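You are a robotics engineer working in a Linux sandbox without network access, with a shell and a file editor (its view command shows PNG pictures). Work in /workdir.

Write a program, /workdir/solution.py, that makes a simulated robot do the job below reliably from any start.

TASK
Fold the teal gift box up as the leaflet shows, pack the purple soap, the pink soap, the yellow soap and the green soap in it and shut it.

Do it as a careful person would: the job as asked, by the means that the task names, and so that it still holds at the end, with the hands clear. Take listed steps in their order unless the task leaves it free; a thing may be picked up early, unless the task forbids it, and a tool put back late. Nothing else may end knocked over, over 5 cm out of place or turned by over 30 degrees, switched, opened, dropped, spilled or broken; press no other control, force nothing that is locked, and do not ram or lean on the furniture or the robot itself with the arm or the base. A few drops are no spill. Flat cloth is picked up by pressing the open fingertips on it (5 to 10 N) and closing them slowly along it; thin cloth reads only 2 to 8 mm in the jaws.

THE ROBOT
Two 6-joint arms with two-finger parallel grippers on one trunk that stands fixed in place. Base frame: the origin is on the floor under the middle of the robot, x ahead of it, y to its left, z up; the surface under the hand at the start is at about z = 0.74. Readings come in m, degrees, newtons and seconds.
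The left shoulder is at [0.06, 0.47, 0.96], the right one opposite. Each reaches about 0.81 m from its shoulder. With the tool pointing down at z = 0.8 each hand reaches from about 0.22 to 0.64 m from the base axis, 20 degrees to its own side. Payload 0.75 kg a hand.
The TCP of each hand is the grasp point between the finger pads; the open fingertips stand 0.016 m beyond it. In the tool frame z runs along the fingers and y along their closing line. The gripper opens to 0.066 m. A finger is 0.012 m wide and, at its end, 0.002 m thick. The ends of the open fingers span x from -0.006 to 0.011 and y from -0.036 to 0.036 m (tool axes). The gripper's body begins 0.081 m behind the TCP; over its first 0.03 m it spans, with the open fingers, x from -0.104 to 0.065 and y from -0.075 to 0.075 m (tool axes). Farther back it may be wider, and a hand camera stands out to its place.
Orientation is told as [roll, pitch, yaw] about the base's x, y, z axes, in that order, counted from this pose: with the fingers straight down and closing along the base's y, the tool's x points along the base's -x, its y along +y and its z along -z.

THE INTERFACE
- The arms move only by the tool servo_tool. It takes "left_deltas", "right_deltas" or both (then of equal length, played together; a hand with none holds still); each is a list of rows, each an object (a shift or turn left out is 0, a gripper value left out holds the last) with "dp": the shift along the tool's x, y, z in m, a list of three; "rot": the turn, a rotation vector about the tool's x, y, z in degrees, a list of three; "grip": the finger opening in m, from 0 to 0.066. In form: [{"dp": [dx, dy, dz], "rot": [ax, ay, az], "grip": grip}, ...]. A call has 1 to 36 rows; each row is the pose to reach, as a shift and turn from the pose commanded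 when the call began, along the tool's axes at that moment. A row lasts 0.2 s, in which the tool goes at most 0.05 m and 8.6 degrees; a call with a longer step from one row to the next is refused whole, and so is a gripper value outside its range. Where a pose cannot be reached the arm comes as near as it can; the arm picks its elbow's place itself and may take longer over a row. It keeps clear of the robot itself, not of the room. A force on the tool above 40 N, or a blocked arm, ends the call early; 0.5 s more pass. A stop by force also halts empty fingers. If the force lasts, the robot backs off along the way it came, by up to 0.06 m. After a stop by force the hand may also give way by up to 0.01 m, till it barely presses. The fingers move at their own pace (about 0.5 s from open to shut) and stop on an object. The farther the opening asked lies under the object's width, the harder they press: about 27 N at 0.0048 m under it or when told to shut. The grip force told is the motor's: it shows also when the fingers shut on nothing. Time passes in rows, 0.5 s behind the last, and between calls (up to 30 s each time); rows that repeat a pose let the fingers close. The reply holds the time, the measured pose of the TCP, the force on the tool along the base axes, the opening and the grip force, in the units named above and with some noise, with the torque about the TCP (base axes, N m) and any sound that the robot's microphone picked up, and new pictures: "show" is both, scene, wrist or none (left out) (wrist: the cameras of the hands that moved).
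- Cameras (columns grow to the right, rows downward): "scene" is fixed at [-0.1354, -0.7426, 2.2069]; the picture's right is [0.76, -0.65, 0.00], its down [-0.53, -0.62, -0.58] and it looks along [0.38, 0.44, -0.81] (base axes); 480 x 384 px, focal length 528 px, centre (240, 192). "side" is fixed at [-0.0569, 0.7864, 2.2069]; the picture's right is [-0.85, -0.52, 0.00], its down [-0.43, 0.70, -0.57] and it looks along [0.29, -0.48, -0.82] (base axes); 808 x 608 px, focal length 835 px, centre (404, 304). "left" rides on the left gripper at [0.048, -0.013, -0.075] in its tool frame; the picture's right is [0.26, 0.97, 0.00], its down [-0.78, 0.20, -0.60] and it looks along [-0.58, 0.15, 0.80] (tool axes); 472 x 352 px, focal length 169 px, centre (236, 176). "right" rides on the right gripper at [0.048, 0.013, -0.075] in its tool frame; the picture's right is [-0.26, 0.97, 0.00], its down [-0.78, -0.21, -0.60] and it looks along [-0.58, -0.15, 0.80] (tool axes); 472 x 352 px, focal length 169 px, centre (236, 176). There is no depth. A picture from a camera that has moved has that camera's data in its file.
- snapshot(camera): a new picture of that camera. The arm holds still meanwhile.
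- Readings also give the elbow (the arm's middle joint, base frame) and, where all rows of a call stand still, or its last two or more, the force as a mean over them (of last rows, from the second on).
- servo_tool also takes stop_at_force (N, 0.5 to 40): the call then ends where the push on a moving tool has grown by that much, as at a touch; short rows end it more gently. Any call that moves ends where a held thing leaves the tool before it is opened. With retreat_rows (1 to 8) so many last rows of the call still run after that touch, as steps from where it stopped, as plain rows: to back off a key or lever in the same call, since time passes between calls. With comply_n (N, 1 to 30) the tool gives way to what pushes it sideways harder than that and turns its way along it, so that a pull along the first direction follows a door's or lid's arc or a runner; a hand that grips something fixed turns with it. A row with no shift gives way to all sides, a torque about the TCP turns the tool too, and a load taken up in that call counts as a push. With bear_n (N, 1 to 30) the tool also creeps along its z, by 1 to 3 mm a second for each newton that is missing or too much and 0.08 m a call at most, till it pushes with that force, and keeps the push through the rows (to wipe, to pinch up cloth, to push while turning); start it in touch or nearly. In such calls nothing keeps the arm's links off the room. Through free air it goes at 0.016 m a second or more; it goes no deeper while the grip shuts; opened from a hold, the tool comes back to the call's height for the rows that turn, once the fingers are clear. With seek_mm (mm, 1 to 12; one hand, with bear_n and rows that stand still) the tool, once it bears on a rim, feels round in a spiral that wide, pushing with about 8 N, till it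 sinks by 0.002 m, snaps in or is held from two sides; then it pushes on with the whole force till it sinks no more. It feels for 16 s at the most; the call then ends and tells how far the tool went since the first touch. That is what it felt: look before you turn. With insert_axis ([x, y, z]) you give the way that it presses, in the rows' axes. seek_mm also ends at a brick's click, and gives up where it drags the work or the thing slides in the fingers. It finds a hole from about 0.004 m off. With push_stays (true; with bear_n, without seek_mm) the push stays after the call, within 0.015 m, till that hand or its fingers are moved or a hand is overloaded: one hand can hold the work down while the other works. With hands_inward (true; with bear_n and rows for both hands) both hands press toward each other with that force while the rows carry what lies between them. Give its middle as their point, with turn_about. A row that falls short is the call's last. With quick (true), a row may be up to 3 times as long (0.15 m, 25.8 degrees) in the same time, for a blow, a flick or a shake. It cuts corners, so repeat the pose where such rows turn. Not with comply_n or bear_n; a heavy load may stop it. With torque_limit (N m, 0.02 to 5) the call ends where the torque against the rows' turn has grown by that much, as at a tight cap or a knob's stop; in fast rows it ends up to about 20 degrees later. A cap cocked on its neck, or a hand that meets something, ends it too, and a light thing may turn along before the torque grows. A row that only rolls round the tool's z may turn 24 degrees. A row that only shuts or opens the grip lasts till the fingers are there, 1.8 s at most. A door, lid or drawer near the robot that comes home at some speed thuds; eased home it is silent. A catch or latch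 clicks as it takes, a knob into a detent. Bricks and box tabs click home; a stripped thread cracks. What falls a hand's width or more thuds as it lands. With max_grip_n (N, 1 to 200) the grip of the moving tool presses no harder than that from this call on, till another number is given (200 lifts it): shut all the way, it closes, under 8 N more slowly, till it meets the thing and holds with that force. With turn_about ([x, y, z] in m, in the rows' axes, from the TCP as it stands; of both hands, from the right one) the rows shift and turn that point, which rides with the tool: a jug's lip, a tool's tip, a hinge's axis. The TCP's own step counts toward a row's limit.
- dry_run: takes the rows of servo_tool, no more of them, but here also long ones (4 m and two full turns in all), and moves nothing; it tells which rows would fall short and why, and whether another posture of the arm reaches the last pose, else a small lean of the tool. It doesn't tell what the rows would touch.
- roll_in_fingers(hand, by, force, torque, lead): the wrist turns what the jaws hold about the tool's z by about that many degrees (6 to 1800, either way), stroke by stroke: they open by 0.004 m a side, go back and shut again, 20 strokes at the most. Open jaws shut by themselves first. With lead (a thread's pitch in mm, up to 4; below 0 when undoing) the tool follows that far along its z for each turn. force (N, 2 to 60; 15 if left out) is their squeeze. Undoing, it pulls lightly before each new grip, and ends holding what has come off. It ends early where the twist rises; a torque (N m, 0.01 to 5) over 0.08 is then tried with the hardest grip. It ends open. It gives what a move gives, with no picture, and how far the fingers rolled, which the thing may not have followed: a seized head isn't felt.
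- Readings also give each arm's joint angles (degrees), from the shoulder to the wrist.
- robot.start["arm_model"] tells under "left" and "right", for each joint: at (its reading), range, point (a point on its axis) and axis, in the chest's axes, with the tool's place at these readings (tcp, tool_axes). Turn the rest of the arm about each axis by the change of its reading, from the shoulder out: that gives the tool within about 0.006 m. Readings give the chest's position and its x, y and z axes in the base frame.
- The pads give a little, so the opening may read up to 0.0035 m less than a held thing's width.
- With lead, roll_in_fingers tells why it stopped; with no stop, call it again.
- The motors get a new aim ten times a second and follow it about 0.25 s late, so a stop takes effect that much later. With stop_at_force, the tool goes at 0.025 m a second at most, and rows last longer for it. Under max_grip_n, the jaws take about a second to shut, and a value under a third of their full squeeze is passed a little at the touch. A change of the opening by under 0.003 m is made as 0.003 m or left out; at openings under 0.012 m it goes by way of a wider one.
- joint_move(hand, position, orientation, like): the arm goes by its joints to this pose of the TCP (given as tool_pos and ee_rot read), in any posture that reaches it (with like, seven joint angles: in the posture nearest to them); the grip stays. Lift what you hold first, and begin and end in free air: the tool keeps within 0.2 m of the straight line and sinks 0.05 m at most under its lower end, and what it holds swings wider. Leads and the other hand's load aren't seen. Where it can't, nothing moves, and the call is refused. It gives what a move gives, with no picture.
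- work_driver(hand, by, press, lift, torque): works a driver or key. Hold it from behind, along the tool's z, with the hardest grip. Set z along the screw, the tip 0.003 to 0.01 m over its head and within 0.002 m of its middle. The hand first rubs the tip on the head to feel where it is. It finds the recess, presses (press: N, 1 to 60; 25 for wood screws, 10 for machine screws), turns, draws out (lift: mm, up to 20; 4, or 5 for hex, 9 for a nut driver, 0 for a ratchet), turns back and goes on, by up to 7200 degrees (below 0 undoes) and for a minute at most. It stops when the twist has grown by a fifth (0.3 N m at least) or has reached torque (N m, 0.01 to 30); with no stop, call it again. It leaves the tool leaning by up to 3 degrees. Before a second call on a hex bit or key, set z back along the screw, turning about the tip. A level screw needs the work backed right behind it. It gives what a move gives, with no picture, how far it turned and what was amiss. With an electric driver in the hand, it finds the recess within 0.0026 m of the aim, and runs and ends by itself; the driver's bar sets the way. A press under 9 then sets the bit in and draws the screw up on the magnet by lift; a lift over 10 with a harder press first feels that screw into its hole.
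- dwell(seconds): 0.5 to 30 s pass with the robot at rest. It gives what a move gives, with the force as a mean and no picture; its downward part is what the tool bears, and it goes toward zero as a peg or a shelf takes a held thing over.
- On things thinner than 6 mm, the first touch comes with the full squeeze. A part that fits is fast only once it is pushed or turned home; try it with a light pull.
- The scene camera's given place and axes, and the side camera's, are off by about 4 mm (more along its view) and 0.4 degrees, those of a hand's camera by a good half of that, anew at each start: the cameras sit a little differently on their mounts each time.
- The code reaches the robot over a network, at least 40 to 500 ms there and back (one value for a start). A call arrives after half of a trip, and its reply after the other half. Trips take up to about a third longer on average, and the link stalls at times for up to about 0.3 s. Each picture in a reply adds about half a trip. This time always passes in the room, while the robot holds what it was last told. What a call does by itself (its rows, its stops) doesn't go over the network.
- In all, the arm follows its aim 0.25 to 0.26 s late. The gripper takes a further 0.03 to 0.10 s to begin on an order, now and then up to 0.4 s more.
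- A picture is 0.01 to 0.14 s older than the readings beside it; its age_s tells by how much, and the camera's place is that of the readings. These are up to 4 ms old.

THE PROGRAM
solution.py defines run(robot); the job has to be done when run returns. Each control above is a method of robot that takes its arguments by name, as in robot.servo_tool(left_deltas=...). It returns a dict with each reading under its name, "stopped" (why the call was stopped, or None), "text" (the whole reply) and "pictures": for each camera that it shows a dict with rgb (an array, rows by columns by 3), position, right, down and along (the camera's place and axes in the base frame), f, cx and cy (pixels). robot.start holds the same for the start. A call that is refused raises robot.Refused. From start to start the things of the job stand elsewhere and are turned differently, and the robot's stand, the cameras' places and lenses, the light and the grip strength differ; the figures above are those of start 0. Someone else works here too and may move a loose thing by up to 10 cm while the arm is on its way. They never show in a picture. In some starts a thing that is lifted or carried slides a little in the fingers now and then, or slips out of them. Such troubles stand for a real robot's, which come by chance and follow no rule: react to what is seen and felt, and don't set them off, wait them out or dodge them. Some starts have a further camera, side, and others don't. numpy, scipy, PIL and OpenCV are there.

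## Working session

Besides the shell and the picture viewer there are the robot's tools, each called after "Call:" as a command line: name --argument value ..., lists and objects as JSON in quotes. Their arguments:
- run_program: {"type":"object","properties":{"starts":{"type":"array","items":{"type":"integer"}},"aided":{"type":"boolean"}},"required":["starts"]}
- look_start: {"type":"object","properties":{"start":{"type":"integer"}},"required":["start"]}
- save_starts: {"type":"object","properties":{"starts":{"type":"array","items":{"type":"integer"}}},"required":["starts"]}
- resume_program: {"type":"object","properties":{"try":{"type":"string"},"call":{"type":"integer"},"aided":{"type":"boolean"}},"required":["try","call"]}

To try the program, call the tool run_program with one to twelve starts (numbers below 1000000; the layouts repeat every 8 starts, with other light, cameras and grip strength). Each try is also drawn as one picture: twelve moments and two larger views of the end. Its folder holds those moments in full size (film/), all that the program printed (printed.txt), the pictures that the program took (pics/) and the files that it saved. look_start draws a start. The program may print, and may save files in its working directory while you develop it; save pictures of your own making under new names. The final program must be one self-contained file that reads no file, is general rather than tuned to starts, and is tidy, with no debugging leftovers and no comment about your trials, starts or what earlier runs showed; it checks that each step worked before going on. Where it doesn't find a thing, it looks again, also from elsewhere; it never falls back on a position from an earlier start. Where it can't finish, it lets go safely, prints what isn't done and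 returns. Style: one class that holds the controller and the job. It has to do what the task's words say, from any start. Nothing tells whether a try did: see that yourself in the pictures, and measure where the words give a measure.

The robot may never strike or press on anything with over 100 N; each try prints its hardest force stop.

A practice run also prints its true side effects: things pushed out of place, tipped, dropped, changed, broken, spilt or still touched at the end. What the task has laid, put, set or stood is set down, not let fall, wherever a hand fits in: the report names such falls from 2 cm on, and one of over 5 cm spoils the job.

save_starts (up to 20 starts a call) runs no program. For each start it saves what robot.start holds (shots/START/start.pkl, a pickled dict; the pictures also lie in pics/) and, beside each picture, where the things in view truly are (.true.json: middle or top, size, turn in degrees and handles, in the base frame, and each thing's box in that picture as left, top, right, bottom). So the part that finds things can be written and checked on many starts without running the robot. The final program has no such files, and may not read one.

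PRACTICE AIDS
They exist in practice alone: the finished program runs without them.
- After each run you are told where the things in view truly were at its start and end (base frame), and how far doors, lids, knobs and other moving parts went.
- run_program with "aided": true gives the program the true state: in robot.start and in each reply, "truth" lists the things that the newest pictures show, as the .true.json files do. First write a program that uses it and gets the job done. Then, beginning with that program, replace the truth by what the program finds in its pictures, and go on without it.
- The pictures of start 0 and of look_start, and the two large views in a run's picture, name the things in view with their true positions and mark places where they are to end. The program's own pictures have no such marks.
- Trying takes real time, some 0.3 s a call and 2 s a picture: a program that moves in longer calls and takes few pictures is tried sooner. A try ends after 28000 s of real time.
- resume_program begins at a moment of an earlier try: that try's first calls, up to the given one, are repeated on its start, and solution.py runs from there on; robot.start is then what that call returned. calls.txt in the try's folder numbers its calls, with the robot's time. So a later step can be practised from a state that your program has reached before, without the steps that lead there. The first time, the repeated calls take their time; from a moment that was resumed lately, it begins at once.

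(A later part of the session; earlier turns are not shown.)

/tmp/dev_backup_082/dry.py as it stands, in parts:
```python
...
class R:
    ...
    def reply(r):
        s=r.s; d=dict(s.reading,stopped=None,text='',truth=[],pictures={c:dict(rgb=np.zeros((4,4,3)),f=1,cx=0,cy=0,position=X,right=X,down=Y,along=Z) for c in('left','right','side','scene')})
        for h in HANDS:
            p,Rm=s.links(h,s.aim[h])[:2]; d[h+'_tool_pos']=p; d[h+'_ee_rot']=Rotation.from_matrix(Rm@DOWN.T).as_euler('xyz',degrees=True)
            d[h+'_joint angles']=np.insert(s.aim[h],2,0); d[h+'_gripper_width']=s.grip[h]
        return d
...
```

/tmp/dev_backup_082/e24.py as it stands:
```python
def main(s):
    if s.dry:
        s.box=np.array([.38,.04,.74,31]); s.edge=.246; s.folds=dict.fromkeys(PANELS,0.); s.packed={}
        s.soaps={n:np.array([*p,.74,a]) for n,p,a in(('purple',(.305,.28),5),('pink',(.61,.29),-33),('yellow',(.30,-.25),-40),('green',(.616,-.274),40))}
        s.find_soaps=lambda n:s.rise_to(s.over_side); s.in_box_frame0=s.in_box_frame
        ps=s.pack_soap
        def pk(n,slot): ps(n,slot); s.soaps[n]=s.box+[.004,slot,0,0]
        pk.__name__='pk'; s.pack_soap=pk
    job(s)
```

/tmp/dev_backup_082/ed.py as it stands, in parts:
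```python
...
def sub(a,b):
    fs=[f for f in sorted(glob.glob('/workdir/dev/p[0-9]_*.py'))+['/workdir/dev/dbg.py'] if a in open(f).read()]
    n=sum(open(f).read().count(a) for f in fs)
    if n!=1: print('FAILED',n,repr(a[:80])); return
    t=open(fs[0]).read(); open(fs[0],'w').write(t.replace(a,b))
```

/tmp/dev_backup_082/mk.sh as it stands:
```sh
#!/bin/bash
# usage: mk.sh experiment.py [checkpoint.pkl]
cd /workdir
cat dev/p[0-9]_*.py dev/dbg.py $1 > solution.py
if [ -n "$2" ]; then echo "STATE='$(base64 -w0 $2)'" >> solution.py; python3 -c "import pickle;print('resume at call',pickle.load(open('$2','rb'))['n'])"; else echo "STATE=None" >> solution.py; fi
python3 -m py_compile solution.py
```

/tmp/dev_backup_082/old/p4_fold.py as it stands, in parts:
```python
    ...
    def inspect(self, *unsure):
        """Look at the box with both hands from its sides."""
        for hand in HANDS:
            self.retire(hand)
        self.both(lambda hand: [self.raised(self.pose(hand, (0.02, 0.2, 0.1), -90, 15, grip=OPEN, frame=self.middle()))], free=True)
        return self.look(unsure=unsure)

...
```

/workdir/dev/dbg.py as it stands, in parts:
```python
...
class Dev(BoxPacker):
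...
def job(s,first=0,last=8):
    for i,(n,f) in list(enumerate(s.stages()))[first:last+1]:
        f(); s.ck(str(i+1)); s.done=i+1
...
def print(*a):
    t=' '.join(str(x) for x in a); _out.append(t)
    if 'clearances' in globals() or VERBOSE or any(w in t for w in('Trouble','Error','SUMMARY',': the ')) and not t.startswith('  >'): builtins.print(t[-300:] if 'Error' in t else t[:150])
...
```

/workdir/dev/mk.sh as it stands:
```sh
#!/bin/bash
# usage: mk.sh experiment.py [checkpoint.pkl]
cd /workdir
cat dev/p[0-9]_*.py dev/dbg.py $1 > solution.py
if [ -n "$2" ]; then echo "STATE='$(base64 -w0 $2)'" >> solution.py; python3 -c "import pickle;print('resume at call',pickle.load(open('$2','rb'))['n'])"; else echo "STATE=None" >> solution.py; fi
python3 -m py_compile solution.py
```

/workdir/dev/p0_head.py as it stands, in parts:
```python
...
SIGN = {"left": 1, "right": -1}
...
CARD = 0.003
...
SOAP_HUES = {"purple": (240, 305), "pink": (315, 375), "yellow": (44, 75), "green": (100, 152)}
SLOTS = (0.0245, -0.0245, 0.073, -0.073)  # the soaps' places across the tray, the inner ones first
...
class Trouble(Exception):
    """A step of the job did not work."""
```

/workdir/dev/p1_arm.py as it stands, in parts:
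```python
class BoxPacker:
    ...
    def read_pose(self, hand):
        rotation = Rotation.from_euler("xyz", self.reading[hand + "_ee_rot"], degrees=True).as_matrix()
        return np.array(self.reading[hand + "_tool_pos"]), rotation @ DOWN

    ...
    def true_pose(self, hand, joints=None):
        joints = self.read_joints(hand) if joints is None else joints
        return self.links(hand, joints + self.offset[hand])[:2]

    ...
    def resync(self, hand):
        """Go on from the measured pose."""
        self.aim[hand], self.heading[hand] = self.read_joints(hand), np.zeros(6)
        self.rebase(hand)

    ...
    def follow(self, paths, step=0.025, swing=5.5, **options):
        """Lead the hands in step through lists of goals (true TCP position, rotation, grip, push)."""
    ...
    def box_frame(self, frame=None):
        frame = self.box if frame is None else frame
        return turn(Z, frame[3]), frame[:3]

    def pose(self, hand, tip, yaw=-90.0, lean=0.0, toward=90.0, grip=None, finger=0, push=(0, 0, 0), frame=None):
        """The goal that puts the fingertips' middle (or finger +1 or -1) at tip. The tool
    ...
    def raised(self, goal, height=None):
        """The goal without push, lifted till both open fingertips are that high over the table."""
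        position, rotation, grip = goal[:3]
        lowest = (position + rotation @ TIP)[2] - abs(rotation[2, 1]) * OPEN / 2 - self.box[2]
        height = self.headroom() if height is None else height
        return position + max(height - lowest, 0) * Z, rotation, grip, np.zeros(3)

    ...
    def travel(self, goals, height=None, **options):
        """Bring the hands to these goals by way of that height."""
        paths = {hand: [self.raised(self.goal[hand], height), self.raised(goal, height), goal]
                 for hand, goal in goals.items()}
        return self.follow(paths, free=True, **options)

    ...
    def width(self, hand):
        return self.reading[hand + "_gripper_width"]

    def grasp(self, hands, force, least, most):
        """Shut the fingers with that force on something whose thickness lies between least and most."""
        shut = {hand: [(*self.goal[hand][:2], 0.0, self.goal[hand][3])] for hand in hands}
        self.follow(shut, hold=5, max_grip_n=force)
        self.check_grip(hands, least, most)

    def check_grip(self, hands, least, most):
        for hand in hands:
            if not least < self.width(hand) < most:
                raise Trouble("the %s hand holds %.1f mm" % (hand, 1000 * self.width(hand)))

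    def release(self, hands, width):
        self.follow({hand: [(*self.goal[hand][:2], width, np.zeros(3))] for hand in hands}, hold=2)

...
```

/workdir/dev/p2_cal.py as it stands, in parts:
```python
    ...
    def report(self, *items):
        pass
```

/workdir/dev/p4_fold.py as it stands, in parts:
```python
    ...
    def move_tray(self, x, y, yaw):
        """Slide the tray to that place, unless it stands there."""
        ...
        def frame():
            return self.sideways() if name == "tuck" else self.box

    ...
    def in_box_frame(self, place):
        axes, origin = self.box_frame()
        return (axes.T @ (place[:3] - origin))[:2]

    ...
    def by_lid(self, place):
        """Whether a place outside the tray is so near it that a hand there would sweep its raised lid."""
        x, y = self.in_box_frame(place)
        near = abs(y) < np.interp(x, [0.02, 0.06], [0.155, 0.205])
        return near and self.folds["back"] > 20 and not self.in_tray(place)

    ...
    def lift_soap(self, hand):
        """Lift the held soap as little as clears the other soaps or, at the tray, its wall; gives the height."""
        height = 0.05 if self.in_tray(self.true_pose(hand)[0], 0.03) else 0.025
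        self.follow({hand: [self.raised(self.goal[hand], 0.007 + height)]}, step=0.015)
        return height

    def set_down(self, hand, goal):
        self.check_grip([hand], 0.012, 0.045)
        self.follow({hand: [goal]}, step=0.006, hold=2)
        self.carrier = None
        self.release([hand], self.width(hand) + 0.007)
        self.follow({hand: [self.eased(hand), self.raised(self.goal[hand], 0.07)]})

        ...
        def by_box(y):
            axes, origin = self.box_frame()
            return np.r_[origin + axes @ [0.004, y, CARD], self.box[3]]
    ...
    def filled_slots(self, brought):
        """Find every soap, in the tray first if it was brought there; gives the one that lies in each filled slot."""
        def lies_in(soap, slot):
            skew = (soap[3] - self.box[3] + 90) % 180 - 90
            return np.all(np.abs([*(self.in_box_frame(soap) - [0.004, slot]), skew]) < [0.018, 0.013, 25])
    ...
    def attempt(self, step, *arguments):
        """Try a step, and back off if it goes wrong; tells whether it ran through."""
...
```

```bash
cd /workdir/dev; cp p4_fold.py old/p4_091.py; cp p1_arm.py old/p1_091.py; python3 - <<'E'
from ed import sub
sub('''- margin < [0.06, 0.11])
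''','''- margin < [0.06, 0.117])

    def by_wall(self, place):
        """Whether a soap at a place in the tray leaves a finger no room beside it."""
        return self.in_tray(place) and abs(self.in_box_frame(place)[1]) > 0.081
''')
sub('''    def take_soap(self, name):
''','''    def drag_soap(self, hand, place):
        """Press on a soap and draw it toward the middle: it leaves a wall, and falls flat if it stood on its edge."""
        def at(y, z):
            return self.pose(hand, (0, y, z), 0, 5, 180, 0, frame=place)
        self.travel({hand: at(0, 0.046)}, 0.06)
        self.follow({hand: [at(0, 0.046)] * 14 + [at(-0.03, 0.046)]}, step=0.003, hold=2, bear_n=3)
        self.report("dragged")
        self.follow({hand: [self.raised(self.goal[hand], 0.07)]}, free=True)

    def take_soap(self, name):
''')
sub('''            moved = (self.soaps[name] - last + 90) % 180 - 90
''','''            if self.by_wall(self.soaps[name]):
                x, y = self.in_box_frame(self.soaps[name])
                self.drag_soap(hand, self.over_floor(x, SIGN[hand] * min(abs(y) - 0.004, 0.099)))
                raise Trouble("the %s soap lay against the wall" % name)
            moved = (self.soaps[name] - last + 90) % 180 - 90
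''')
sub('''    def in_tray(self, place''','''    def over_floor(self, x, y):
        """The place at the height of the tray's floor that has this x and y in the box frame."""
        axes, origin = self.box_frame()
        return np.r_[origin + axes @ [x, y, CARD], self.box[3]]

    def in_tray(self, place''')
sub('''        self.follow({hand: [at(place, self.lift_soap(hand))]}, step=0.015)
        self.set_down(hand, at(place, -0.001))
''','''        self.follow({hand: [at(place, self.lift_soap(hand))]}, step=0.015)
        on_edge = self.width(hand) < FLAT
        self.set_down(hand, at(place, -0.001))
        if on_edge:
            self.drag_soap(hand, place)
''')
sub('''        def by_box(y):
            axes, origin = self.box_frame()
            return np.r_[origin + axes @ [0.004, y, CARD], self.box[3]]
        self.lift_soap(hand)
        if not self.in_tray(self.true_pose(hand)[0]):
''','''        by_box = partial(self.over_floor, 0.004)
        self.check_grip([hand], FLAT, 0.045)
        self.lift_soap(hand)
        if not self.in_tray(self.true_pose(hand)[0], 0.03):
''')
sub('''        brought = set()
        for _ in range(15):
            self.move_tray(self.edge + 0.105, 0, 0)
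            filled = self.filled_slots(brought)
            self.report("filled", filled)
            name = next((name for name in SOAP_HUES if name not in filled.values()), None)
            if name is None:
                return
            if self.by_lid(self.soaps[name]):
                self.attempt(self.park_soap, name)
            else:
                free = [slot for slot in SLOTS if slot not in filled]
                self.attempt(self.pack_soap, name, max(free, key=lambda slot: slot * self.soaps[name][1] > 0))
                brought.add(name)
            self.inspect()
        raise Trouble("the %s soap is not in the box" % name)
''','''        laid = {}  # for each soap that was fetched, whether it was set down as planned
        for rounds_left in range(16, -1, -1):
            self.move_tray(self.edge + 0.105, 0, 0)
            filled = self.filled_slots(laid)
            self.report("filled", filled)
            name = next((name for name in SOAP_HUES if name not in filled.values()), None)
            if name is None or not rounds_left:
                break
            if not self.by_lid(self.soaps[name]):
                slot = max((slot for slot in SLOTS if slot not in filled), key=lambda y: y * self.soaps[name][1] > 0)
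                laid[name] = self.attempt(self.pack_soap, name, slot)
                self.inspect()
            if not laid.get(name) and self.by_lid(self.soaps[name]):
                self.attempt(self.park_soap, name)
                self.inspect()
        for name, place in self.soaps.items():
            if not self.in_tray(place):
                raise Trouble("the %s soap is not in the box" % name)
''')
sub('''    def filled_slots(self, brought):
        """Find every soap, in the tray first if it was brought there; gives the one that lies in each filled slot."""
''','''    def filled_slots(self, laid):
        """Find every soap, in the tray first if it was fetched; gives the one that was laid in each filled slot."""
''')
sub('''if not (name in brought and self.find_soap''','''if not (name in laid and self.find_soap''')
sub('''        return {slot: name for slot in SLOTS for name in reversed(SOAP_HUES) if lies_in(self.soaps[name], slot)}''',
'''        return {slot: name for slot in SLOTS for name in laid if laid[name] and lies_in(self.soaps[name], slot)}''')
sub('''SOAP = np.array([0.062, 0.036, 0.018])
''','''SOAP = np.array([0.062, 0.036, 0.018])
FLAT = 0.028  # a soap that reads less in the jaws stands on its edge
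''')
sub('''            if not reply["stopped"] and "out of reach" not in reply["text"]:
''','''            if not reply["stopped"] and "out of reach" not in reply["text"]:
''')
E
cat ed.py; grep -n "by_lid" p4_fold.py
```

```text
import glob
def sub(a,b):
    fs=[f for f in sorted(glob.glob('/workdir/dev/p[0-9]_*.py'))+['/workdir/dev/dbg.py'] if a in open(f).read()]
    n=sum(open(f).read().count(a) for f in fs)
    if n!=1: print('FAILED',n,repr(a[:80])); return
    t=open(fs[0]).read(); open(fs[0],'w').write(t.replace(a,b))
358:    def by_lid(self, place):
393:            if self.by_lid(self.soaps[name]):
425:            taken = (self.by_lid(place) or np.linalg.norm(rims - place[:2], axis=1).min() < 0.06
440:        if self.by_lid(self.soaps[name]):
506:            if not self.by_lid(self.soaps[name]):
510:            if not laid.get(name) and self.by_lid(self.soaps[name]):
```

```bash
cd /workdir/dev; python3 - <<'E'
from ed import sub
sub('''                self.command[hand] = self.read_pose(hand)
                self.adrift.add(hand)
''','''                self.set_adrift(hand)
''')
sub('''    def command_for(self, hand''','''    def set_adrift(self, hand):
        """Take the measured pose for the commanded one, which the robot has changed."""
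        self.command[hand] = self.read_pose(hand)
        self.adrift.add(hand)

    def command_for(self, hand''')
sub('''        self.report("dragged")
        self.follow({hand: [self.raised(self.goal[hand], 0.07)]}, free=True)
''','''        self.report("dragged")
        self.set_adrift(hand)
        self.resync(hand)
        self.follow({hand: [self.raised(self.goal[hand], 0.07)]}, hold=2, free=True)
''')
E
cat > soapt.py <<'E'
PLAN=['flatwall','ok','ok','wall','ok','ok','outwall','ok','ok','ok','askew']
def main(s):
    plan=PLAN+['ok']*20; ps,ci=s.pack_soap,s.carry_in
    def pack_soap(n,slot):
        s.mode=plan.pop(0); print('TEST',s.mode,n,slot)
        try: ps(n,slot)
        finally: t=s.truth[n+' soap']; print('   ->',t['centre'],t['yaw']+90,t['tilt'],'box',s.truth['teal gift box']['centre'])
    def carry_in(hand,at,slot):
        print('   width',s.width(hand))
        if s.mode=='ok': return ci(hand,at,slot)
        def sd(h,goal):
            del s.set_down
            if s.mode=='overtray': raise Trouble('test trouble over the tray')
            y,yaw={'wall':(.103,0),'flatwall':(.090,0),'outwall':(.118,0),'askew':(.06,40),'onwall':(.111,0)}[s.mode]
            s.follow({h:[at(s.box+[.004,SIGN[h]*y,CARD,yaw],.048)]},step=.015,hold=2); s.release([h],.05); s.grasp([h],15,.012,.045)
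        s.set_down=sd; ci(hand,at,slot)
    s.pack_soap,s.carry_in=pack_soap,carry_in
    try: job(s,7,7)
    finally: del s.pack_soap,s.carry_in
Dev.ck=lambda s,n:None
E
cd ..; dev/mk.sh dev/soapt.py runs/090_start34/ck_7.pkl
```

```text
resume at call 366
```

Call:
resume_program --try "090_start34" --call 366 --aided true

```text
start 34: the program ran to its end; ended at 1334 s after 257 calls; force stops 0; side effects: none; picture: runs/093_start34/film.png
truly, at the start (base frame, m): teal gift box middle [0.395, 0.04, 0.741], turned -89.0 degrees; purple soap middle [0.426, 0.257, 0.749], turned -124.0 degrees; teal gift box inside top [0.397, 0.04, 0.743], turned -89.0 degrees; pink soap middle [0.587, 0.273, 0.749], turned -65.0 degrees; yellow soap middle [0.304, -0.189, 0.749], turned -130.0 degrees; green soap middle [0.476, -0.22, 0.749], turned -68.0 degrees; teal gift box left side middle [0.392, 0.172, 0.741], turned to 0.0 degrees (shut 90.0, open 0.0); teal gift box left front ear middle [0.311, 0.17, 0.741], turned to 0.0 degrees (shut 90.0, open 0.0); teal gift box left back ear middle [0.471, 0.173, 0.741], turned to 0.0 degrees (shut 90.0, open 0.0); teal gift box right front ear middle [0.317, -0.094, 0.741], turned to 0.0 degrees (shut 90.0, open 0.0); teal gift box right side middle [0.399, -0.093, 0.741], turned to 0.0 degrees (shut 90.0, open 0.0); teal gift box front wall middle [0.316, 0.038, 0.741], turned to -0.0 degrees (shut 90.0, open 0.0); teal gift box wall top middle [0.292, 0.037, 0.741], turned to -0.0 degrees (shut 90.0, open 0.0); teal gift box left lid wing middle [0.549, 0.165, 0.741], turned to 0.0 degrees (shut 90.0, open 0.0); teal gift box inner wall middle [0.268, 0.037, 0.741], turned to -0.0 degrees (shut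 90.0, open 0.0); teal gift box back wall middle [0.475, 0.041, 0.741], turned to -0.0 degrees (shut 90.0, open 0.0)
truly, at the end (base frame, m): teal gift box middle [0.353, 0.003, 0.741], turned -90.0 degrees; purple soap middle [0.357, 0.026, 0.752], turned -89.0 degrees; teal gift box inside top [0.354, 0.003, 0.743], turned -90.0 degrees; pink soap middle [0.358, 0.077, 0.752], turned -90.0 degrees; yellow soap middle [0.357, -0.02, 0.752], turned -91.0 degrees; green soap middle [0.359, -0.07, 0.752], turned -90.0 degrees; teal gift box left lid wing middle [0.471, 0.109, 0.821], turned to 95.8 degrees (shut 90.0, open 0.0); teal gift box right lid wing middle [0.471, -0.103, 0.821], turned to 94.7 degrees (shut 90.0, open 0.0); teal gift box left side middle [0.353, 0.115, 0.762], turned to 88.5 degrees (shut 90.0, open 0.0); teal gift box right side middle [0.352, -0.109, 0.762], turned to 88.3 degrees (shut 90.0, open 0.0); teal gift box left back ear middle [0.41, 0.092, 0.762], turned to 85.3 degrees (shut 90.0, open 0.0); teal gift box right back ear middle [0.41, -0.086, 0.763], turned to 85.2 degrees (shut 90.0, open 0.0); teal gift box lid flap middle [0.513, 0.003, 0.862], turned to 63.9 degrees (shut 90.0, open 0.0); teal gift box lid middle [0.48, 0.003, 0.808], turned to 0.1 degrees (shut 90.0, open 0.0); teal gift box wall top middle [0.297, 0.003, 0.783], turned to 81.3 degrees (shut 90.0, open 0.0); teal gift box back wall middle [0.426, 0.003, 0.756], turned to 44.5 degrees (shut 90.0, open 0.0)
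truly, parts that move: teal gift box left side turns from 90 (shut) to 0 (open) degrees: 0 at the start, 0 to 89.5 on the way, 88.5 at the end; teal gift box left front ear turns from 90 (shut) to 0 (open) degrees: 0 at the start, 0 to 0 on the way, 0 at the end; teal gift box left back ear turns from 90 (shut) to 0 (open) degrees: 0 at the start, 0 to 85.8 on the way, 85.3 at the end; teal gift box right front ear turns from 90 (shut) to 0 (open) degrees: 0 at the start, 0 to 89.5 on the way, 89.5 at the end; teal gift box right side turns from 90 (shut) to 0 (open) degrees: 0 at the start, 0 to 89.6 on the way, 88.3 at the end; teal gift box front wall turns from 90 (shut) to 0 (open) degrees: -0 at the start, -0 to 89.6 on the way, 89.3 at the end; teal gift box wall top turns from 90 (shut) to 0 (open) degrees: -0 at the start, -0 to 84.5 on the way, 81.3 at the end; teal gift box left lid wing turns from 90 (shut) to 0 (open) degrees: 0 at the start, 0 to 95.8 on the way, 95.8 at the end
pack soap: the left hand holds 0.0 mm
pack soap: the purple soap lay against the wall
pack soap: the purple soap lay against the wall
pack soap: the left hand holds 0.0 mm
pack soap: the right hand holds 0.0 mm
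pack soap: the yellow soap lies too near the lid
SUMMARY done 8 calls 623 back=44 front=89 inner=98 lbe=85 lfe=90 ls=88 lw=96 lid=0 rbe=85 rfe=90 rs=88 rw=95 top=81 tuck=64
```

```bash
cd /workdir; cut -c1-170 runs/093_start34/out.txt | grep -v "app:\|ins:" | head -120
```

```text
382 filled {}
TEST flatwall purple 0.0245
384 purple 0.64 [  0.427    0.2535   0.7397 -34.5   ] err [ 1 -2  0]
   width 0.0353
390 car:carry_in a0.98 mv [1 0 0] err [ 1.1 -0.3 -0.2] 
   -> [0.36, 0.092, 0.752] 0.0 0 box [0.353, 0.0, 0.741]
pack soap: the left hand holds 0.0 mm
404 purple 0.54 [ 0.362   0.091   0.7396 -4.5   ] err [ 2  0 -4]
408 filled {}
TEST ok purple 0.0245
410 purple 0.66 [ 0.362   0.09    0.7396 -1.5   ] err [ 2 -1 -2]
412 dragged | back=45 lbe=86 lid=0 top=83 | ([0.356, -0.016, 0.741], 0.0, 0) | err L [ 10   3 -27] R [-1  0  0] Ft -1.8 -0.5
   -> [0.363, 0.071, 0.752] 1.0 0 box [0.356, -0.016, 0.741]
pack soap: the purple soap lay against the wall
422 purple 0.55 [0.365  0.071  0.7396 0.75  ] err [2 1 0]
426 filled {}
TEST ok purple 0.0245
428 purple 0.67 [0.366  0.069  0.7396 1.5   ] err [ 3 -1  0]
430 dragged |  | ([0.356, -0.016, 0.741], 0.0, 0) | err L [ 10   4 -27] R [-1 -1 -1] Ft -1.7 -0.5
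   -> [0.368, 0.046, 0.752] 2.0 0 box [0.356, -0.016, 0.741]
pack soap: the purple soap lay against the wall
440 purple 0.56 [0.3705 0.046  0.7397 3.    ] err [3 1 1]
444 filled {}
TEST wall purple 0.0245
446 purple 0.67 [0.37   0.044  0.7397 2.25  ] err [ 2 -1  0]
   width 0.0353
  > 449 stopped in row 5 (left hand): the held thing left the tool; the commanded pose is now the measured one
   -> [0.365, 0.046, 0.752] 2.0 0 box [0.356, -0.016, 0.741]
pack soap: the left hand holds 0.0 mm
463 purple 0.57 [0.367  0.0465 0.7397 2.25  ] err [2 2 0]
467 filled {}
TEST ok purple 0.0245
469 purple 0.68 [0.367  0.0445 0.7397 1.5   ] err [2 0 0]
   width 0.0353
476 packed |  | ([0.356, -0.016, 0.741], 0.0, 0) | err L [-1  1 -4] R [-2 -1 -1] Ft -0.3 -0.5
   -> [0.359, 0.009, 0.752] 0.0 0 box [0.356, -0.016, 0.741]
481 purple 0.56 [0.361  0.009  0.7397 2.25  ] err [2 1 2]
485 filled {0.0245: 'purple'}
TEST ok pink 0.073
487 pink 0.67 [ 0.589   0.27    0.7397 24.    ] err [ 2 -2 -1]
   width 0.0353
493 car:carry_in a0.98 mv [0 0 0] err [-0.3 -0.  -0.3] 
498 packed |  | ([0.355, -0.013, 0.741], 0.0, 0) | err L [-1  0 -6] R [-1  1 -3] Ft -0.3 -0.2
   -> [0.36, 0.06, 0.752] 0.0 0 box [0.355, -0.013, 0.741]
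503 purple 0.59 [0.361  0.011  0.7397 1.5   ] err [3 2 0]
503 pink 0.44 [ 0.362   0.058   0.7397 -0.75  ] err [ 2 -1 -1]
507 filled {0.0245: 'purple', 0.073: 'pink'}
TEST outwall yellow -0.0245
509 yellow 0.65 [ 0.315  -0.2505  0.7397 -1.5   ] err [ 3  2 -2]
   width 0.0353
515 car:carry_in a0.95 mv [ 1 -1  0] err [ 2.1 -0.   0. ] 
   -> [0.358, -0.139, 0.758] 180.0 90 box [0.355, -0.013, 0.741]
pack soap: the right hand holds 0.0 mm
529 purple 0.58 [0.359  0.0105 0.7397 3.    ] err [1 2 2]
529 pink 0.45 [0.361  0.058  0.7397 0.    ] err [ 1 -1  0]
529 yellow 0.70 [ 0.358  -0.134   0.7397  9.    ] err [0 6 9]
533 filled {0.0245: 'purple', 0.073: 'pink'}
TEST ok yellow -0.0245
535 yellow 0.53 [ 0.369  -0.1385  0.7397 -7.5   ] err [11  2 -8]
   -> [0.358, -0.139, 0.758] 180.0 90 box [0.355, -0.013, 0.741]
pack soap: the yellow soap lies too near the lid
554 yellow 0.62 [  0.368   -0.1425   0.7397 -17.25  ] err [ 10  -2 -17]
563 dragged | inner=97 | ([0.35, 0.097, 0.741], 0.0, 0) | err L [ 3 -2  0] R [  2  -1 -17] Ft 0.2 -1.5
579 purple 0.57 [0.359  0.03   0.7397 0.    ] err [ 2  2 -1]
579 pink 0.39 [0.361  0.075  0.7397 6.    ] err [ 3 -3  6]
579 yellow 0.54 [ 0.351  -0.2475  0.7397 -5.25  ] err [  2 -10  -4]
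583 filled {0.0245: 'purple', 0.073: 'pink'}
TEST ok yellow -0.0245
585 yellow 0.65 [ 0.352  -0.236   0.7397 -0.75  ] err [3 1 0]
   width 0.0353
591 car:carry_in a0.95 mv [1 0 0] err [ 2.1  0.4 -0.1] 
596 packed | top=81 | ([0.353, 0.006, 0.741], 0.0, 0) | err L [-1  0 -3] R [ 1  0 -3] Ft -0.1 -0.3
   -> [0.357, -0.02, 0.752] 0.0 0 box [0.353, 0.006, 0.741]
601 purple 0.57 [0.359  0.028  0.7397 3.    ] err [2 0 2]
601 pink 0.40 [0.359  0.074  0.7397 0.    ] err [ 1 -4  0]
601 yellow 0.61 [ 0.359  -0.02    0.7397  0.    ] err [2 1 0]
605 filled {0.0245: 'purple', -0.0245: 'yellow', 0.073: 'pink'}
TEST ok green -0.073
607 green 0.63 [ 0.478  -0.248   0.7397  0.    ] err [2 1 1]
   width 0.0353
613 car:carry_in a0.93 mv [1 0 0] err [ 1.8 -0.1  0.1] 
618 packed |  | ([0.353, 0.003, 0.741], 0.0, 0) | err L [-2  1 -1] R [ 0  1 -1] Ft -0.3 -0.4
   -> [0.359, -0.07, 0.752] 0.0 0 box [0.353, 0.003, 0.741]
623 purple 0.54 [0.359  0.026  0.7397 0.    ] err [ 2  1 -1]
623 pink 0.39 [0.3595 0.072  0.7397 3.    ] err [ 2 -4  3]
623 yellow 0.58 [ 0.358  -0.0205  0.7397 -1.5   ] err [1 1 0]
623 green 0.36 [ 0.36   -0.07    0.7397 -1.5   ] err [ 1  1 -2]
623 filled {0.0245: 'purple', -0.0245: 'yellow', 0.073: 'pink', -0.073: 'green'}
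SUMMARY done 8 calls 623 back=44 front=89 inner=98 lbe=85 lfe=90 ls=88 lw=96 lid=0 rbe=85 rfe=90 rs=88 rw=95 top=81 tuck=64
```

```bash
cd /workdir/dev; cat > soapt.py <<'E'
PLAN={'purple':['wall','askew'],'pink':['wall'],'yellow':['onwall','overtray'],'green':['wall']}
def main(s):
    ps,ci=s.pack_soap,s.carry_in
    def pack_soap(n,slot):
        s.nm=n; s.mode=(PLAN[n]+['ok'])[0]; print('TEST',s.mode,n,slot)
        try: ps(n,slot)
        finally: t=s.truth[n+' soap']; print('   ->',t['centre'],t['yaw']+90,t['tilt'],'box',s.truth['teal gift box']['centre'])
    def carry_in(hand,at,slot):
        print('   width',s.width(hand))
        if s.mode=='ok': return ci(hand,at,slot)
        def sd(h,goal):
            del s.set_down; PLAN[s.nm].pop(0)
            if s.mode=='overtray': raise Trouble('test trouble over the tray')
            y,yaw={'wall':(.104,0),'flatwall':(.090,0),'outwall':(.118,0),'askew':(.06,40),'onwall':(.110,0)}[s.mode]
            s.follow({h:[at(s.box+[.004,SIGN[h]*y,CARD,yaw],.048)]},step=.015,hold=2); s.release([h],.05); s.grasp([h],15,.012,.045)
        s.set_down=sd
        try: ci(hand,at,slot)
        finally: s.__dict__.pop('set_down',None)
    s.pack_soap,s.carry_in=pack_soap,carry_in
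    try: job(s,7,7)
    finally: del s.pack_soap,s.carry_in
Dev.ck=lambda s,n:None
E
cd ..; dev/mk.sh dev/soapt.py runs/090_start34/ck_7.pkl
```

```text
resume at call 366
```

Call:
resume_program --try "090_start34" --call 366 --aided true

```text
start 34: the program ran to its end; ended at 1491 s after 341 calls; force stops 0; side effects: none; picture: runs/094_start34/film.png
truly, at the start (base frame, m): teal gift box middle [0.395, 0.04, 0.741], turned -89.0 degrees; purple soap middle [0.426, 0.257, 0.749], turned -124.0 degrees; teal gift box inside top [0.397, 0.04, 0.743], turned -89.0 degrees; pink soap middle [0.587, 0.273, 0.749], turned -65.0 degrees; yellow soap middle [0.304, -0.189, 0.749], turned -130.0 degrees; green soap middle [0.476, -0.22, 0.749], turned -68.0 degrees; teal gift box left side middle [0.392, 0.172, 0.741], turned to 0.0 degrees (shut 90.0, open 0.0); teal gift box left front ear middle [0.311, 0.17, 0.741], turned to 0.0 degrees (shut 90.0, open 0.0); teal gift box left back ear middle [0.471, 0.173, 0.741], turned to 0.0 degrees (shut 90.0, open 0.0); teal gift box right front ear middle [0.317, -0.094, 0.741], turned to 0.0 degrees (shut 90.0, open 0.0); teal gift box right side middle [0.399, -0.093, 0.741], turned to 0.0 degrees (shut 90.0, open 0.0); teal gift box front wall middle [0.316, 0.038, 0.741], turned to -0.0 degrees (shut 90.0, open 0.0); teal gift box wall top middle [0.292, 0.037, 0.741], turned to -0.0 degrees (shut 90.0, open 0.0); teal gift box left lid wing middle [0.549, 0.165, 0.741], turned to 0.0 degrees (shut 90.0, open 0.0); teal gift box inner wall middle [0.268, 0.037, 0.741], turned to -0.0 degrees (shut 90.0, open 0.0); teal gift box back wall middle [0.475, 0.041, 0.741], turned to -0.0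 degrees (shut 90.0, open 0.0)
truly, at the end (base frame, m): teal gift box middle [0.353, -0.01, 0.741], turned -93.0 degrees; purple soap middle [0.358, 0.014, 0.752], turned 85.0 degrees; teal gift box inside top [0.354, -0.01, 0.743], turned -93.0 degrees; pink soap middle [0.359, 0.06, 0.752], turned 87.0 degrees; yellow soap middle [0.355, -0.032, 0.752], turned 89.0 degrees; green soap middle [0.359, -0.069, 0.752], turned 88.0 degrees; teal gift box right lid wing middle [0.466, -0.121, 0.821], turned to 94.7 degrees (shut 90.0, open 0.0); teal gift box left lid wing middle [0.475, 0.09, 0.821], turned to 95.8 degrees (shut 90.0, open 0.0); teal gift box right side middle [0.348, -0.122, 0.762], turned to 88.5 degrees (shut 90.0, open 0.0); teal gift box right back ear middle [0.406, -0.101, 0.762], turned to 85.2 degrees (shut 90.0, open 0.0); teal gift box left side middle [0.358, 0.102, 0.762], turned to 88.6 degrees (shut 90.0, open 0.0); teal gift box left back ear middle [0.414, 0.076, 0.762], turned to 85.4 degrees (shut 90.0, open 0.0); teal gift box lid flap middle [0.512, -0.017, 0.862], turned to 63.9 degrees (shut 90.0, open 0.0); teal gift box lid middle [0.479, -0.016, 0.808], turned to 0.2 degrees (shut 90.0, open 0.0); teal gift box wall top middle [0.297, -0.007, 0.783], turned to 82.9 degrees (shut 90.0, open 0.0); teal gift box back wall middle [0.426, -0.013, 0.756], turned to 44.6 degrees (shut 90.0, open 0.0)
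truly, parts that move: teal gift box left side turns from 90 (shut) to 0 (open) degrees: 0 at the start, 0 to 89.5 on the way, 88.6 at the end; teal gift box left front ear turns from 90 (shut) to 0 (open) degrees: 0 at the start, 0 to 0 on the way, 0 at the end; teal gift box left back ear turns from 90 (shut) to 0 (open) degrees: 0 at the start, 0 to 85.8 on the way, 85.4 at the end; teal gift box right front ear turns from 90 (shut) to 0 (open) degrees: 0 at the start, 0 to 0 on the way, 0 at the end; teal gift box right side turns from 90 (shut) to 0 (open) degrees: 0 at the start, 0 to 89.6 on the way, 88.5 at the end; teal gift box front wall turns from 90 (shut) to 0 (open) degrees: -0 at the start, -0 to 89.5 on the way, 89.3 at the end; teal gift box wall top turns from 90 (shut) to 0 (open) degrees: -0 at the start, -0 to 84.3 on the way, 82.9 at the end; teal gift box left lid wing turns from 90 (shut) to 0 (open) degrees: 0 at the start, 0 to 95.8 on the way, 95.8 at the end
pack soap: the left hand holds 0.0 mm
pack soap: the purple soap lay against the wall
pack soap: the purple soap lay against the wall
pack soap: the left hand holds 0.0 mm
pack soap: the left hand holds 0.0 mm
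pack soap: the pink soap lay against the wall
pack soap: the pink soap lay against the wall
pack soap: the right hand holds 0.4 mm
pack soap: the yellow soap lay against the wall
pack soap: the right hand holds 0.0 mm
pack soap: the green soap lay against the wall
pack soap: the right hand holds 0.0 mm
SUMMARY done 8 calls 707 back=45 front=89 inner=96 lbe=85 lfe=90 ls=89 lw=96 lid=0 rbe=85 rfe=90 rs=88 rw=95 top=83 tuck=64
```

```bash
cd /workdir; cut -c1-150 runs/094_start34/out.txt | grep -v "app:\|ins:\|car:" | head -150
```

```text
382 filled {}
TEST wall purple 0.0245
384 purple 0.64 [  0.427    0.254    0.7396 -33.75  ] err [ 1 -2  0]
   width 0.0353
   -> [0.357, 0.096, 0.761] -46.0 90 box [0.353, -0.001, 0.741]
pack soap: the left hand holds 0.0 mm
404 purple 0.35 [  0.3575   0.078    0.7397 -23.25  ] err [  1 -17  23]
408 filled {}
TEST askew purple 0.0245
410 purple 0.54 [0.364  0.095  0.7397 3.    ] err [ 7  0 49]
412 dragged | back=46 lbe=86 lid=0 top=83 | ([0.353, -0.001, 0.741], 0.0, 0) | err L [  3   1 -23] R [ 0 -1  0] Ft -1.0 -0.5
   -> [0.358, 0.084, 0.752] 180.0 180 box [0.353, -0.001, 0.741]
pack soap: the purple soap lay against the wall
422 purple 0.69 [0.359  0.082  0.7397 6.    ] err [ 1 -1  6]
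426 filled {}
TEST askew purple 0.0245
428 purple 0.93 [0.3595 0.083  0.7397 0.75  ] err [2 0 1]
430 dragged |  | ([0.355, -0.013, 0.741], 0.0, 0) | err L [  7   2 -28] R [-3  1 -1] Ft -1.2 -0.1
   -> [0.363, 0.062, 0.752] 181.0 180 box [0.355, -0.013, 0.741]
pack soap: the purple soap lay against the wall
440 purple 0.76 [0.3635 0.062  0.7397 3.    ] err [1 1 2]
444 filled {}
TEST askew purple 0.0245
446 purple 0.94 [0.3645 0.0605 0.7397 1.5   ] err [2 0 0]
   width 0.0353
  > 449 stopped in row 5 (left hand): the held thing left the tool; the commanded pose is now the measured one
   -> [0.361, 0.061, 0.752] 181.0 180 box [0.354, -0.011, 0.741]
pack soap: the left hand holds 0.0 mm
463 purple 0.76 [0.3605 0.061  0.7397 0.    ] err [ 0  1 -1]
467 filled {}
TEST ok purple 0.0245
469 purple 0.94 [0.3625 0.0595 0.7397 1.125 ] err [2 0 0]
   width 0.0353
476 packed |  | ([0.353, -0.008, 0.741], -1.0, 0) | err L [ 1  0 -3] R [-2  1 -2] Ft -0.4 -0.0
   -> [0.357, 0.013, 0.752] 180.0 180 box [0.353, -0.008, 0.741]
481 purple 0.74 [ 0.359   0.0125  0.7397 -1.5   ] err [ 2  1 -2]
485 filled {0.0245: 'purple'}
TEST wall pink 0.073
487 pink 0.66 [ 0.588   0.27    0.7397 24.    ] err [ 1 -2 -1]
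   width 0.0353
   -> [0.356, 0.09, 0.761] -84.0 90 box [0.353, -0.008, 0.741]
pack soap: the left hand holds 0.0 mm
507 purple 0.75 [ 0.358   0.012   0.7397 -1.5   ] err [ 1  0 -2]
507 pink 0.31 [0.355  0.076  0.7397 9.    ] err [ -1 -13 -87]
511 filled {0.0245: 'purple'}
TEST ok pink 0.073
513 pink 0.55 [ 0.3608  0.0965  0.7397 -1.5   ] err [ 5  8 82]
515 dragged |  | ([0.353, -0.008, 0.741], -1.0, 0) | err L [  4   1 -22] R [-1  0 -1] Ft -0.9 -0.4
   -> [0.356, 0.079, 0.752] 178.0 180 box [0.353, -0.008, 0.741]
pack soap: the pink soap lay against the wall
525 purple 0.77 [0.358  0.0135 0.7397 0.    ] err [1 2 0]
525 pink 0.75 [ 0.357   0.0775  0.7397 -3.75  ] err [ 1  0 -2]
529 filled {0.0245: 'purple'}
TEST ok pink 0.073
531 pink 0.92 [ 0.357   0.077   0.7397 -0.75  ] err [ 1 -1  1]
533 dragged |  | ([0.353, -0.008, 0.741], -1.0, 0) | err L [  7  -5 -29] R [-1 -1  0] Ft -0.4 -0.6
   -> [0.36, 0.066, 0.752] 178.0 180 box [0.353, -0.008, 0.741]
pack soap: the pink soap lay against the wall
543 purple 0.80 [ 0.359   0.015   0.7397 -0.75  ] err [ 2  3 -1]
543 pink 0.64 [ 0.361   0.064   0.7397 -1.5   ] err [ 1 -1  0]
547 filled {0.0245: 'purple'}
TEST ok pink 0.073
549 pink 0.94 [ 0.362   0.064   0.7397 -3.    ] err [ 2 -1 -1]
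   width 0.0353
556 packed |  | ([0.352, -0.001, 0.741], -2.0, 0) | err L [ 0  1 -4] R [-2 -2  0] Ft -0.1 -0.9
   -> [0.357, 0.069, 0.752] 178.0 180 box [0.352, -0.001, 0.741]
561 purple 0.79 [ 0.3575  0.02    0.7397 -1.5   ] err [ 1  3 -2]
561 pink 0.67 [ 0.359   0.067   0.7397 -3.75  ] err [ 2 -1 -2]
565 filled {0.0245: 'purple', 0.073: 'pink'}
TEST onwall yellow -0.0245
567 yellow 0.66 [ 0.315  -0.251   0.7397  0.    ] err [3 1 0]
   width 0.0353
   -> [0.357, -0.094, 0.761] 36.0 90 box [0.352, -0.001, 0.741]
pack soap: the right hand holds 0.4 mm
587 purple 0.79 [ 0.357   0.0195  0.7397 -1.5   ] err [ 0  3 -2]
587 pink 0.67 [ 0.3585  0.067   0.7397 -2.25  ] err [ 2 -1  0]
587 yellow 0.43 [ 0.358  -0.079   0.7397 24.75  ] err [  1  16 -11]
591 filled {0.0245: 'purple', 0.073: 'pink'}
TEST overtray yellow -0.0245
593 yellow 0.56 [ 0.366  -0.099   0.7397 -4.5   ] err [  9  -4 -40]
595 dragged |  | ([0.352, -0.001, 0.741], -2.0, 0) | err L [-1  3 -3] R [  1   1 -22] Ft -0.8 -0.6
   -> [0.358, -0.082, 0.752] 179.0 180 box [0.352, -0.001, 0.741]
pack soap: the yellow soap lay against the wall
605 purple 0.80 [0.357  0.0195 0.7397 0.    ] err [0 3 0]
605 pink 0.67 [ 0.358   0.067   0.7397 -4.5   ] err [ 1 -1 -2]
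605 yellow 0.71 [ 0.359  -0.084   0.7397  0.    ] err [ 1 -1  1]
609 filled {0.0245: 'purple', 0.073: 'pink'}
TEST overtray yellow -0.0245
611 yellow 0.96 [ 0.3625 -0.0825  0.7397 -1.5   ] err [5 1 0]
   width 0.0353
   -> [0.354, -0.248, 0.749] 181.0 180 box [0.352, -0.01, 0.741]
pack soap: test trouble over the tray
629 purple 0.80 [ 0.358   0.0095  0.7397 -1.5   ] err [1 3 0]
629 pink 0.66 [ 0.359   0.057   0.7397 -1.5   ] err [ 1 -1  2]
629 yellow 0.66 [  0.355   -0.256    0.7397 -12.    ] err [  1  -7 -13]
633 filled {0.0245: 'purple', 0.073: 'pink'}
TEST ok yellow -0.0245
635 yellow 0.92 [ 0.356  -0.2475  0.7397  1.5   ] err [2 2 0]
   width 0.0353
646 packed |  | ([0.352, -0.01, 0.741], -3.0, 0) | err L [-3  2 -3] R [-4  1  0] Ft -0.5 -0.1
   -> [0.353, -0.035, 0.752] 178.0 180 box [0.352, -0.01, 0.741]
651 purple 0.66 [ 0.359   0.0125  0.7397 -4.5   ] err [1 1 0]
651 pink 0.64 [ 0.359   0.0575  0.7397 -4.5   ] err [ 1  0 -2]
651 yellow 0.82 [ 0.355  -0.034   0.7397  1.5   ] err [2 2 4]
655 filled {0.0245: 'purple', -0.0245: 'yellow', 0.073: 'pink'}
TEST wall green -0.073
657 green 0.63 [ 0.478  -0.249   0.7397 -0.375 ] err [2 0 1]
   width 0.0353
   -> [0.355, -0.104, 0.761] 86.0 90 box [0.352, -0.01, 0.741]
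pack soap: the right hand holds 0.0 mm
677 purple 0.68 [ 0.359   0.014   0.7397 -5.25  ] err [1 2 0]
677 pink 0.64 [ 0.3595  0.057   0.7397 -3.    ] err [ 2 -1  0]
677 yellow 0.81 [ 0.354  -0.0345  0.7397 -4.5   ] err [ 1  2 -2]
677 green 0.39 [  0.355   -0.0845   0.7397 -27.    ] err [ 0 21 67]
677 filled {0.0245: 'purple', -0.0245: 'yellow', 0.073: 'pink'}
TEST ok green -0.073
679 green 0.51 [  0.367   -0.121    0.7397 -10.5   ] err [ 12 -16  84]
681 dragged |  | ([0.352, -0.01, 0.741], -3.0, 0) | err L [-1  2 -4] R [ 1  4 -8] Ft -0.8 -0.4
   -> [0.358, -0.073, 0.752] 178.0 180 box [0.352, -0.01, 0.741]
pack soap: the green soap lay against the wall
691 purple 0.69 [ 0.357   0.014   0.7397 -6.    ] err [-1  2 -1]
691 pink 0.67 [0.359  0.055  0.7397 3.375 ] err [ 1 -3  6]
691 yellow 0.61 [ 0.355  -0.036   0.7397 -0.75  ] err [2 0 1]
691 green 0.64 [ 0.358  -0.075   0.7397 -3.    ] err [ 0 -1 -1]
691 filled {0.0245: 'purple', -0.0245: 'yellow', 0.073: 'pink'}
TEST ok green -0.073
693 green 0.87 [ 0.3615 -0.073   0.7397 -1.5   ] err [4 1 0]
   width 0.035
  > 696 stopped in row 3 (right hand): the held thing left the tool; the commanded pose is now the measured one
   -> [0.359, -0.069, 0.752] 178.0 180 box [0.353, -0.01, 0.741]
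pack soap: the right hand holds 0.0 mm
707 purple 0.64 [ 0.359   0.014   0.7397 -4.5   ] err [1 1 0]
707 pink 0.69 [ 0.359   0.0575  0.7397 -2.25  ] err [ 0 -1  1]
707 yellow 0.59 [ 0.355  -0.033   0.7397 -1.5   ] err [0 0 0]
707 green 0.66 [ 0.359  -0.069   0.7397  3.    ] err [0 1 5]
707 filled {0.0245: 'purple', -0.0245: 'yellow', 0.073: 'pink'}
SUMMARY done 8 calls 707 back=45 front=89 inner=96 lbe=85 lfe=90 ls=89 lw=96 lid=0 rbe=85 rfe=90 rs=88 rw=95 top=83 tuck=64
```

```bash
cd /workdir; cat dev/dry.py; cat dev/e24.py; sed -n 80,200p dev/dbg.py | cut -c1-220; ls dev
```

```text
# runs solution.py against a perfect kinematic robot, with the collision model
import sys; src=open('/workdir/solution.py').read(); exec(src); exec(open('/workdir/dev/geo.py').read())
class R:
    Refused=KeyError
    dry=True; start={}; t=0
    def reply(r):
        s=r.s; d=dict(s.reading,stopped=None,text='',truth=[],pictures={c:dict(rgb=np.zeros((4,4,3)),f=1,cx=0,cy=0,position=X,right=X,down=Y,along=Z) for c in('left','right','side','scene')})
        for h in HANDS:
            p,Rm=s.links(h,s.aim[h])[:2]; d[h+'_tool_pos']=p; d[h+'_ee_rot']=Rotation.from_matrix(Rm@DOWN.T).as_euler('xyz',degrees=True)
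            d[h+'_joint angles']=np.insert(s.aim[h],2,0); d[h+'_gripper_width']=s.grip[h]
        return d
    def servo_tool(r,**k):
        for n,rows in k.items():
            if n.endswith('deltas'):
                r.t+=.2*len(rows)/sum(x.endswith('deltas') for x in k)
                P=np.array([[0,0,0]]+[w['dp'] for w in rows]); Q=Rotation.from_rotvec([[0,0,0]]+[w['rot'] for w in rows],degrees=True)
                a=np.linalg.norm(np.diff(P,axis=0),axis=1).max(); b=np.degrees((Q[:-1].inv()*Q[1:]).magnitude()).max()
                if a>.05 or b>8.6: print('  !! row too long',r.s.n+1,a,b)
        r.t+=1; return r.reply()
    def dwell(r,seconds): r.t+=seconds; return r.reply()
    def dry_run(r,**k): return dict(text='')
    def snapshot(r,camera): return r.reply()
Dev.learn_lag=lambda s,h:None
r=R(); run(r); print('dry: calls',r.s.n,'time',round(r.t))
def main(s):
    if s.dry:
        s.box=np.array([.38,.04,.74,31]); s.edge=.246; s.folds=dict.fromkeys(PANELS,0.)
        s.soaps={n:np.array([*p,.74,a]) for n,p,a in(('purple',(.305,.28),5),('pink',(.62,.19),45),('yellow',(.30,-.25),-40),('green',(.616,-.274),40))}
        s.find_soaps=lambda n:s.rise_to(s.over_side)
        ps=s.pack_soap; la=s.lay_aside
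        def pk(n,slot):
            ps(n,slot); s.soaps[n]=s.box+[.004,slot,0,0]; print('packed',n,slot)
            if n=='yellow': s.soaps['green']=np.array([.6,-.14,.74,-30])
        def lay(n,h,at):
            la(n,h,at); s.soaps[n]=np.r_[(s.goal[h][0]+s.goal[h][1]@TIP)[:2],.74,0]; print('laid',n,s.soaps[n],s.box)
        pk.__name__='pk'; s.pack_soap=pk; s.lay_aside=lay
    job(s)
        if a or len(shots)==1 or not r or s.report_soap<.45 or n not in s.told: print(s.n,n,'%.2f'%s.report_soap,s.soaps.get(n),e)
        s.told=s.told|{n}
        return r
    told=set()
    def survey(s):
        if s.dry: return
        super().survey()
        if s.truth: s.tdelta=s.box-s.tbox(); print('tdelta',s.tdelta,'true edge',s.edge-s.tdelta[0])
    def check_grip(s,*a):
        if not s.dry: super().check_grip(*a)
    def ft(s,h):
        q=s.read_joints(h); c=s.solve_joints(h,*s.command[h],q)[0]; at,tool,P,A=s.links(h,q)
        m=np.cross(A[0],at+tool@TIP-P[0]); return (c-q)[0]*STIFFNESS[0]/np.linalg.norm(m)*np.sign(m[0])
    def tbox(s):
        A=[[0,0,0]];B=[s.truth['teal gift box']['centre']]
        T=panel_poses({n:t['now'] for n,t in s.truth.items() if 'now' in t})
        mid={'front ear':.1327,'back ear':.1327}
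        for n,t in s.truth.items():
            if n in PANELS and t['n']==s.truth['teal gift box']['n'] and n in('left side','right side','front','back'):
                A.append([*PANELS[n][1],0]);B.append(t['pivot'])
        A=np.array(A)[:,:2];B=np.array(B)[:,:2];a=A-A.mean(0);b=B-B.mean(0)
        yaw=np.degrees(np.arctan2((a[:,0]*b[:,1]-a[:,1]*b[:,0]).sum(),(a*b).sum())) if len(A)>2 else s.truth['teal gift box']['yaw']+90
        return np.r_[B.mean(0)-turn(Z,yaw)[:2,:2]@A.mean(0),.74,yaw]
    def sync(s):
        if s.dry: return
        if not hasattr(s,'tdelta'): s.tdelta=s.box-s.tbox()
        s.box=s.tbox()+s.tdelta
    def err(s,h):
        return np.round(1000*(s.true_pose(h)[0]-s.goal[h][0])).astype(int)
def job(s,first=0,last=8):
    for i,(n,f) in list(enumerate(s.stages()))[first:last+1]:
        f(); s.ck(str(i+1)); s.done=i+1
import builtins,io
_out=[]
def print(*a):
    t=' '.join(str(x) for x in a); _out.append(t)
    if 'clearances' in globals() or VERBOSE or any(w in t for w in('Trouble','Error','SUMMARY',': the ')) and not t.startswith('  >'): builtins.print(t[-300:] if 'Error' in t else t[:150])
VERBOSE=False
SECOND=False
def run(robot):
    if STATE:
        s=Dev.__new__(Dev); s.robot=robot
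    else: s=Dev(robot)
    s.boot(STATE); s.dry='clearances' in globals()
    if s.dry: robot.s=s
    try: main(s)
    except Trouble as t: print('Trouble',t)
    except Exception: print(traceback.format_exc()[-1500:])
    if not s.dry:
        print('SUMMARY done',getattr(s,'done',0),'calls',s.n,' '.join('%s=%.0f'%(ab(n),t['now']) for n,t in sorted(s.truth.items()) if 'now' in t)); open('out.txt','w').write('\n'.join(_out)+'\n')
    if not s.dry: pickle.dump(dict(shots=s.shots,calibrated=s.calibrated,tdelta=getattr(s,'tdelta',None),log=s.log,offset=s.offset,mount=s.mount,chain=s.chain,lag_data=s.lag_data),open('log.pkl','wb'))
base0.py
calan.py
calfit.py
curve.py
dbg.py
dry.py
e1.py
e10.py
e11.py
e12.py
e13.py
e13a.py
e14.py
e15.py
e16.py
e17.py
e18.py
e19.py
e2.py
e20.py
e21.py
e22.py
e23.py
e24.py
e25.py
e26.py
e3.py
e4.py
e5.py
e6.py
e7.py
e8.py
e8a.py
e9.py
ed.py
final.py
final_085.py
final_089.py
fing.py
fingba.py
forces.py
from.py
from.sh
full.py
geo.py
greenchk.py
greenchk2.py
kin.py
lagv.py
lg.py
lidlog.py
lidx.py
lock1.py
lock2.py
lock3.py
mk.sh
model.py
mont.py
old
old_p2_cal.txt
p0_head.py
p1_arm.py
p2_cal.py
p4_fold.py
packed.py
pairs.py
part.py
press1.py
q.py
reach1.py
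relook.py
roll1.py
sec.py
series.py
soapchk.py
soapt.py
stiff.py
stiff2.py
stiff3.py
stops.py
sv.py
topv.py
tv.py
v.py
```

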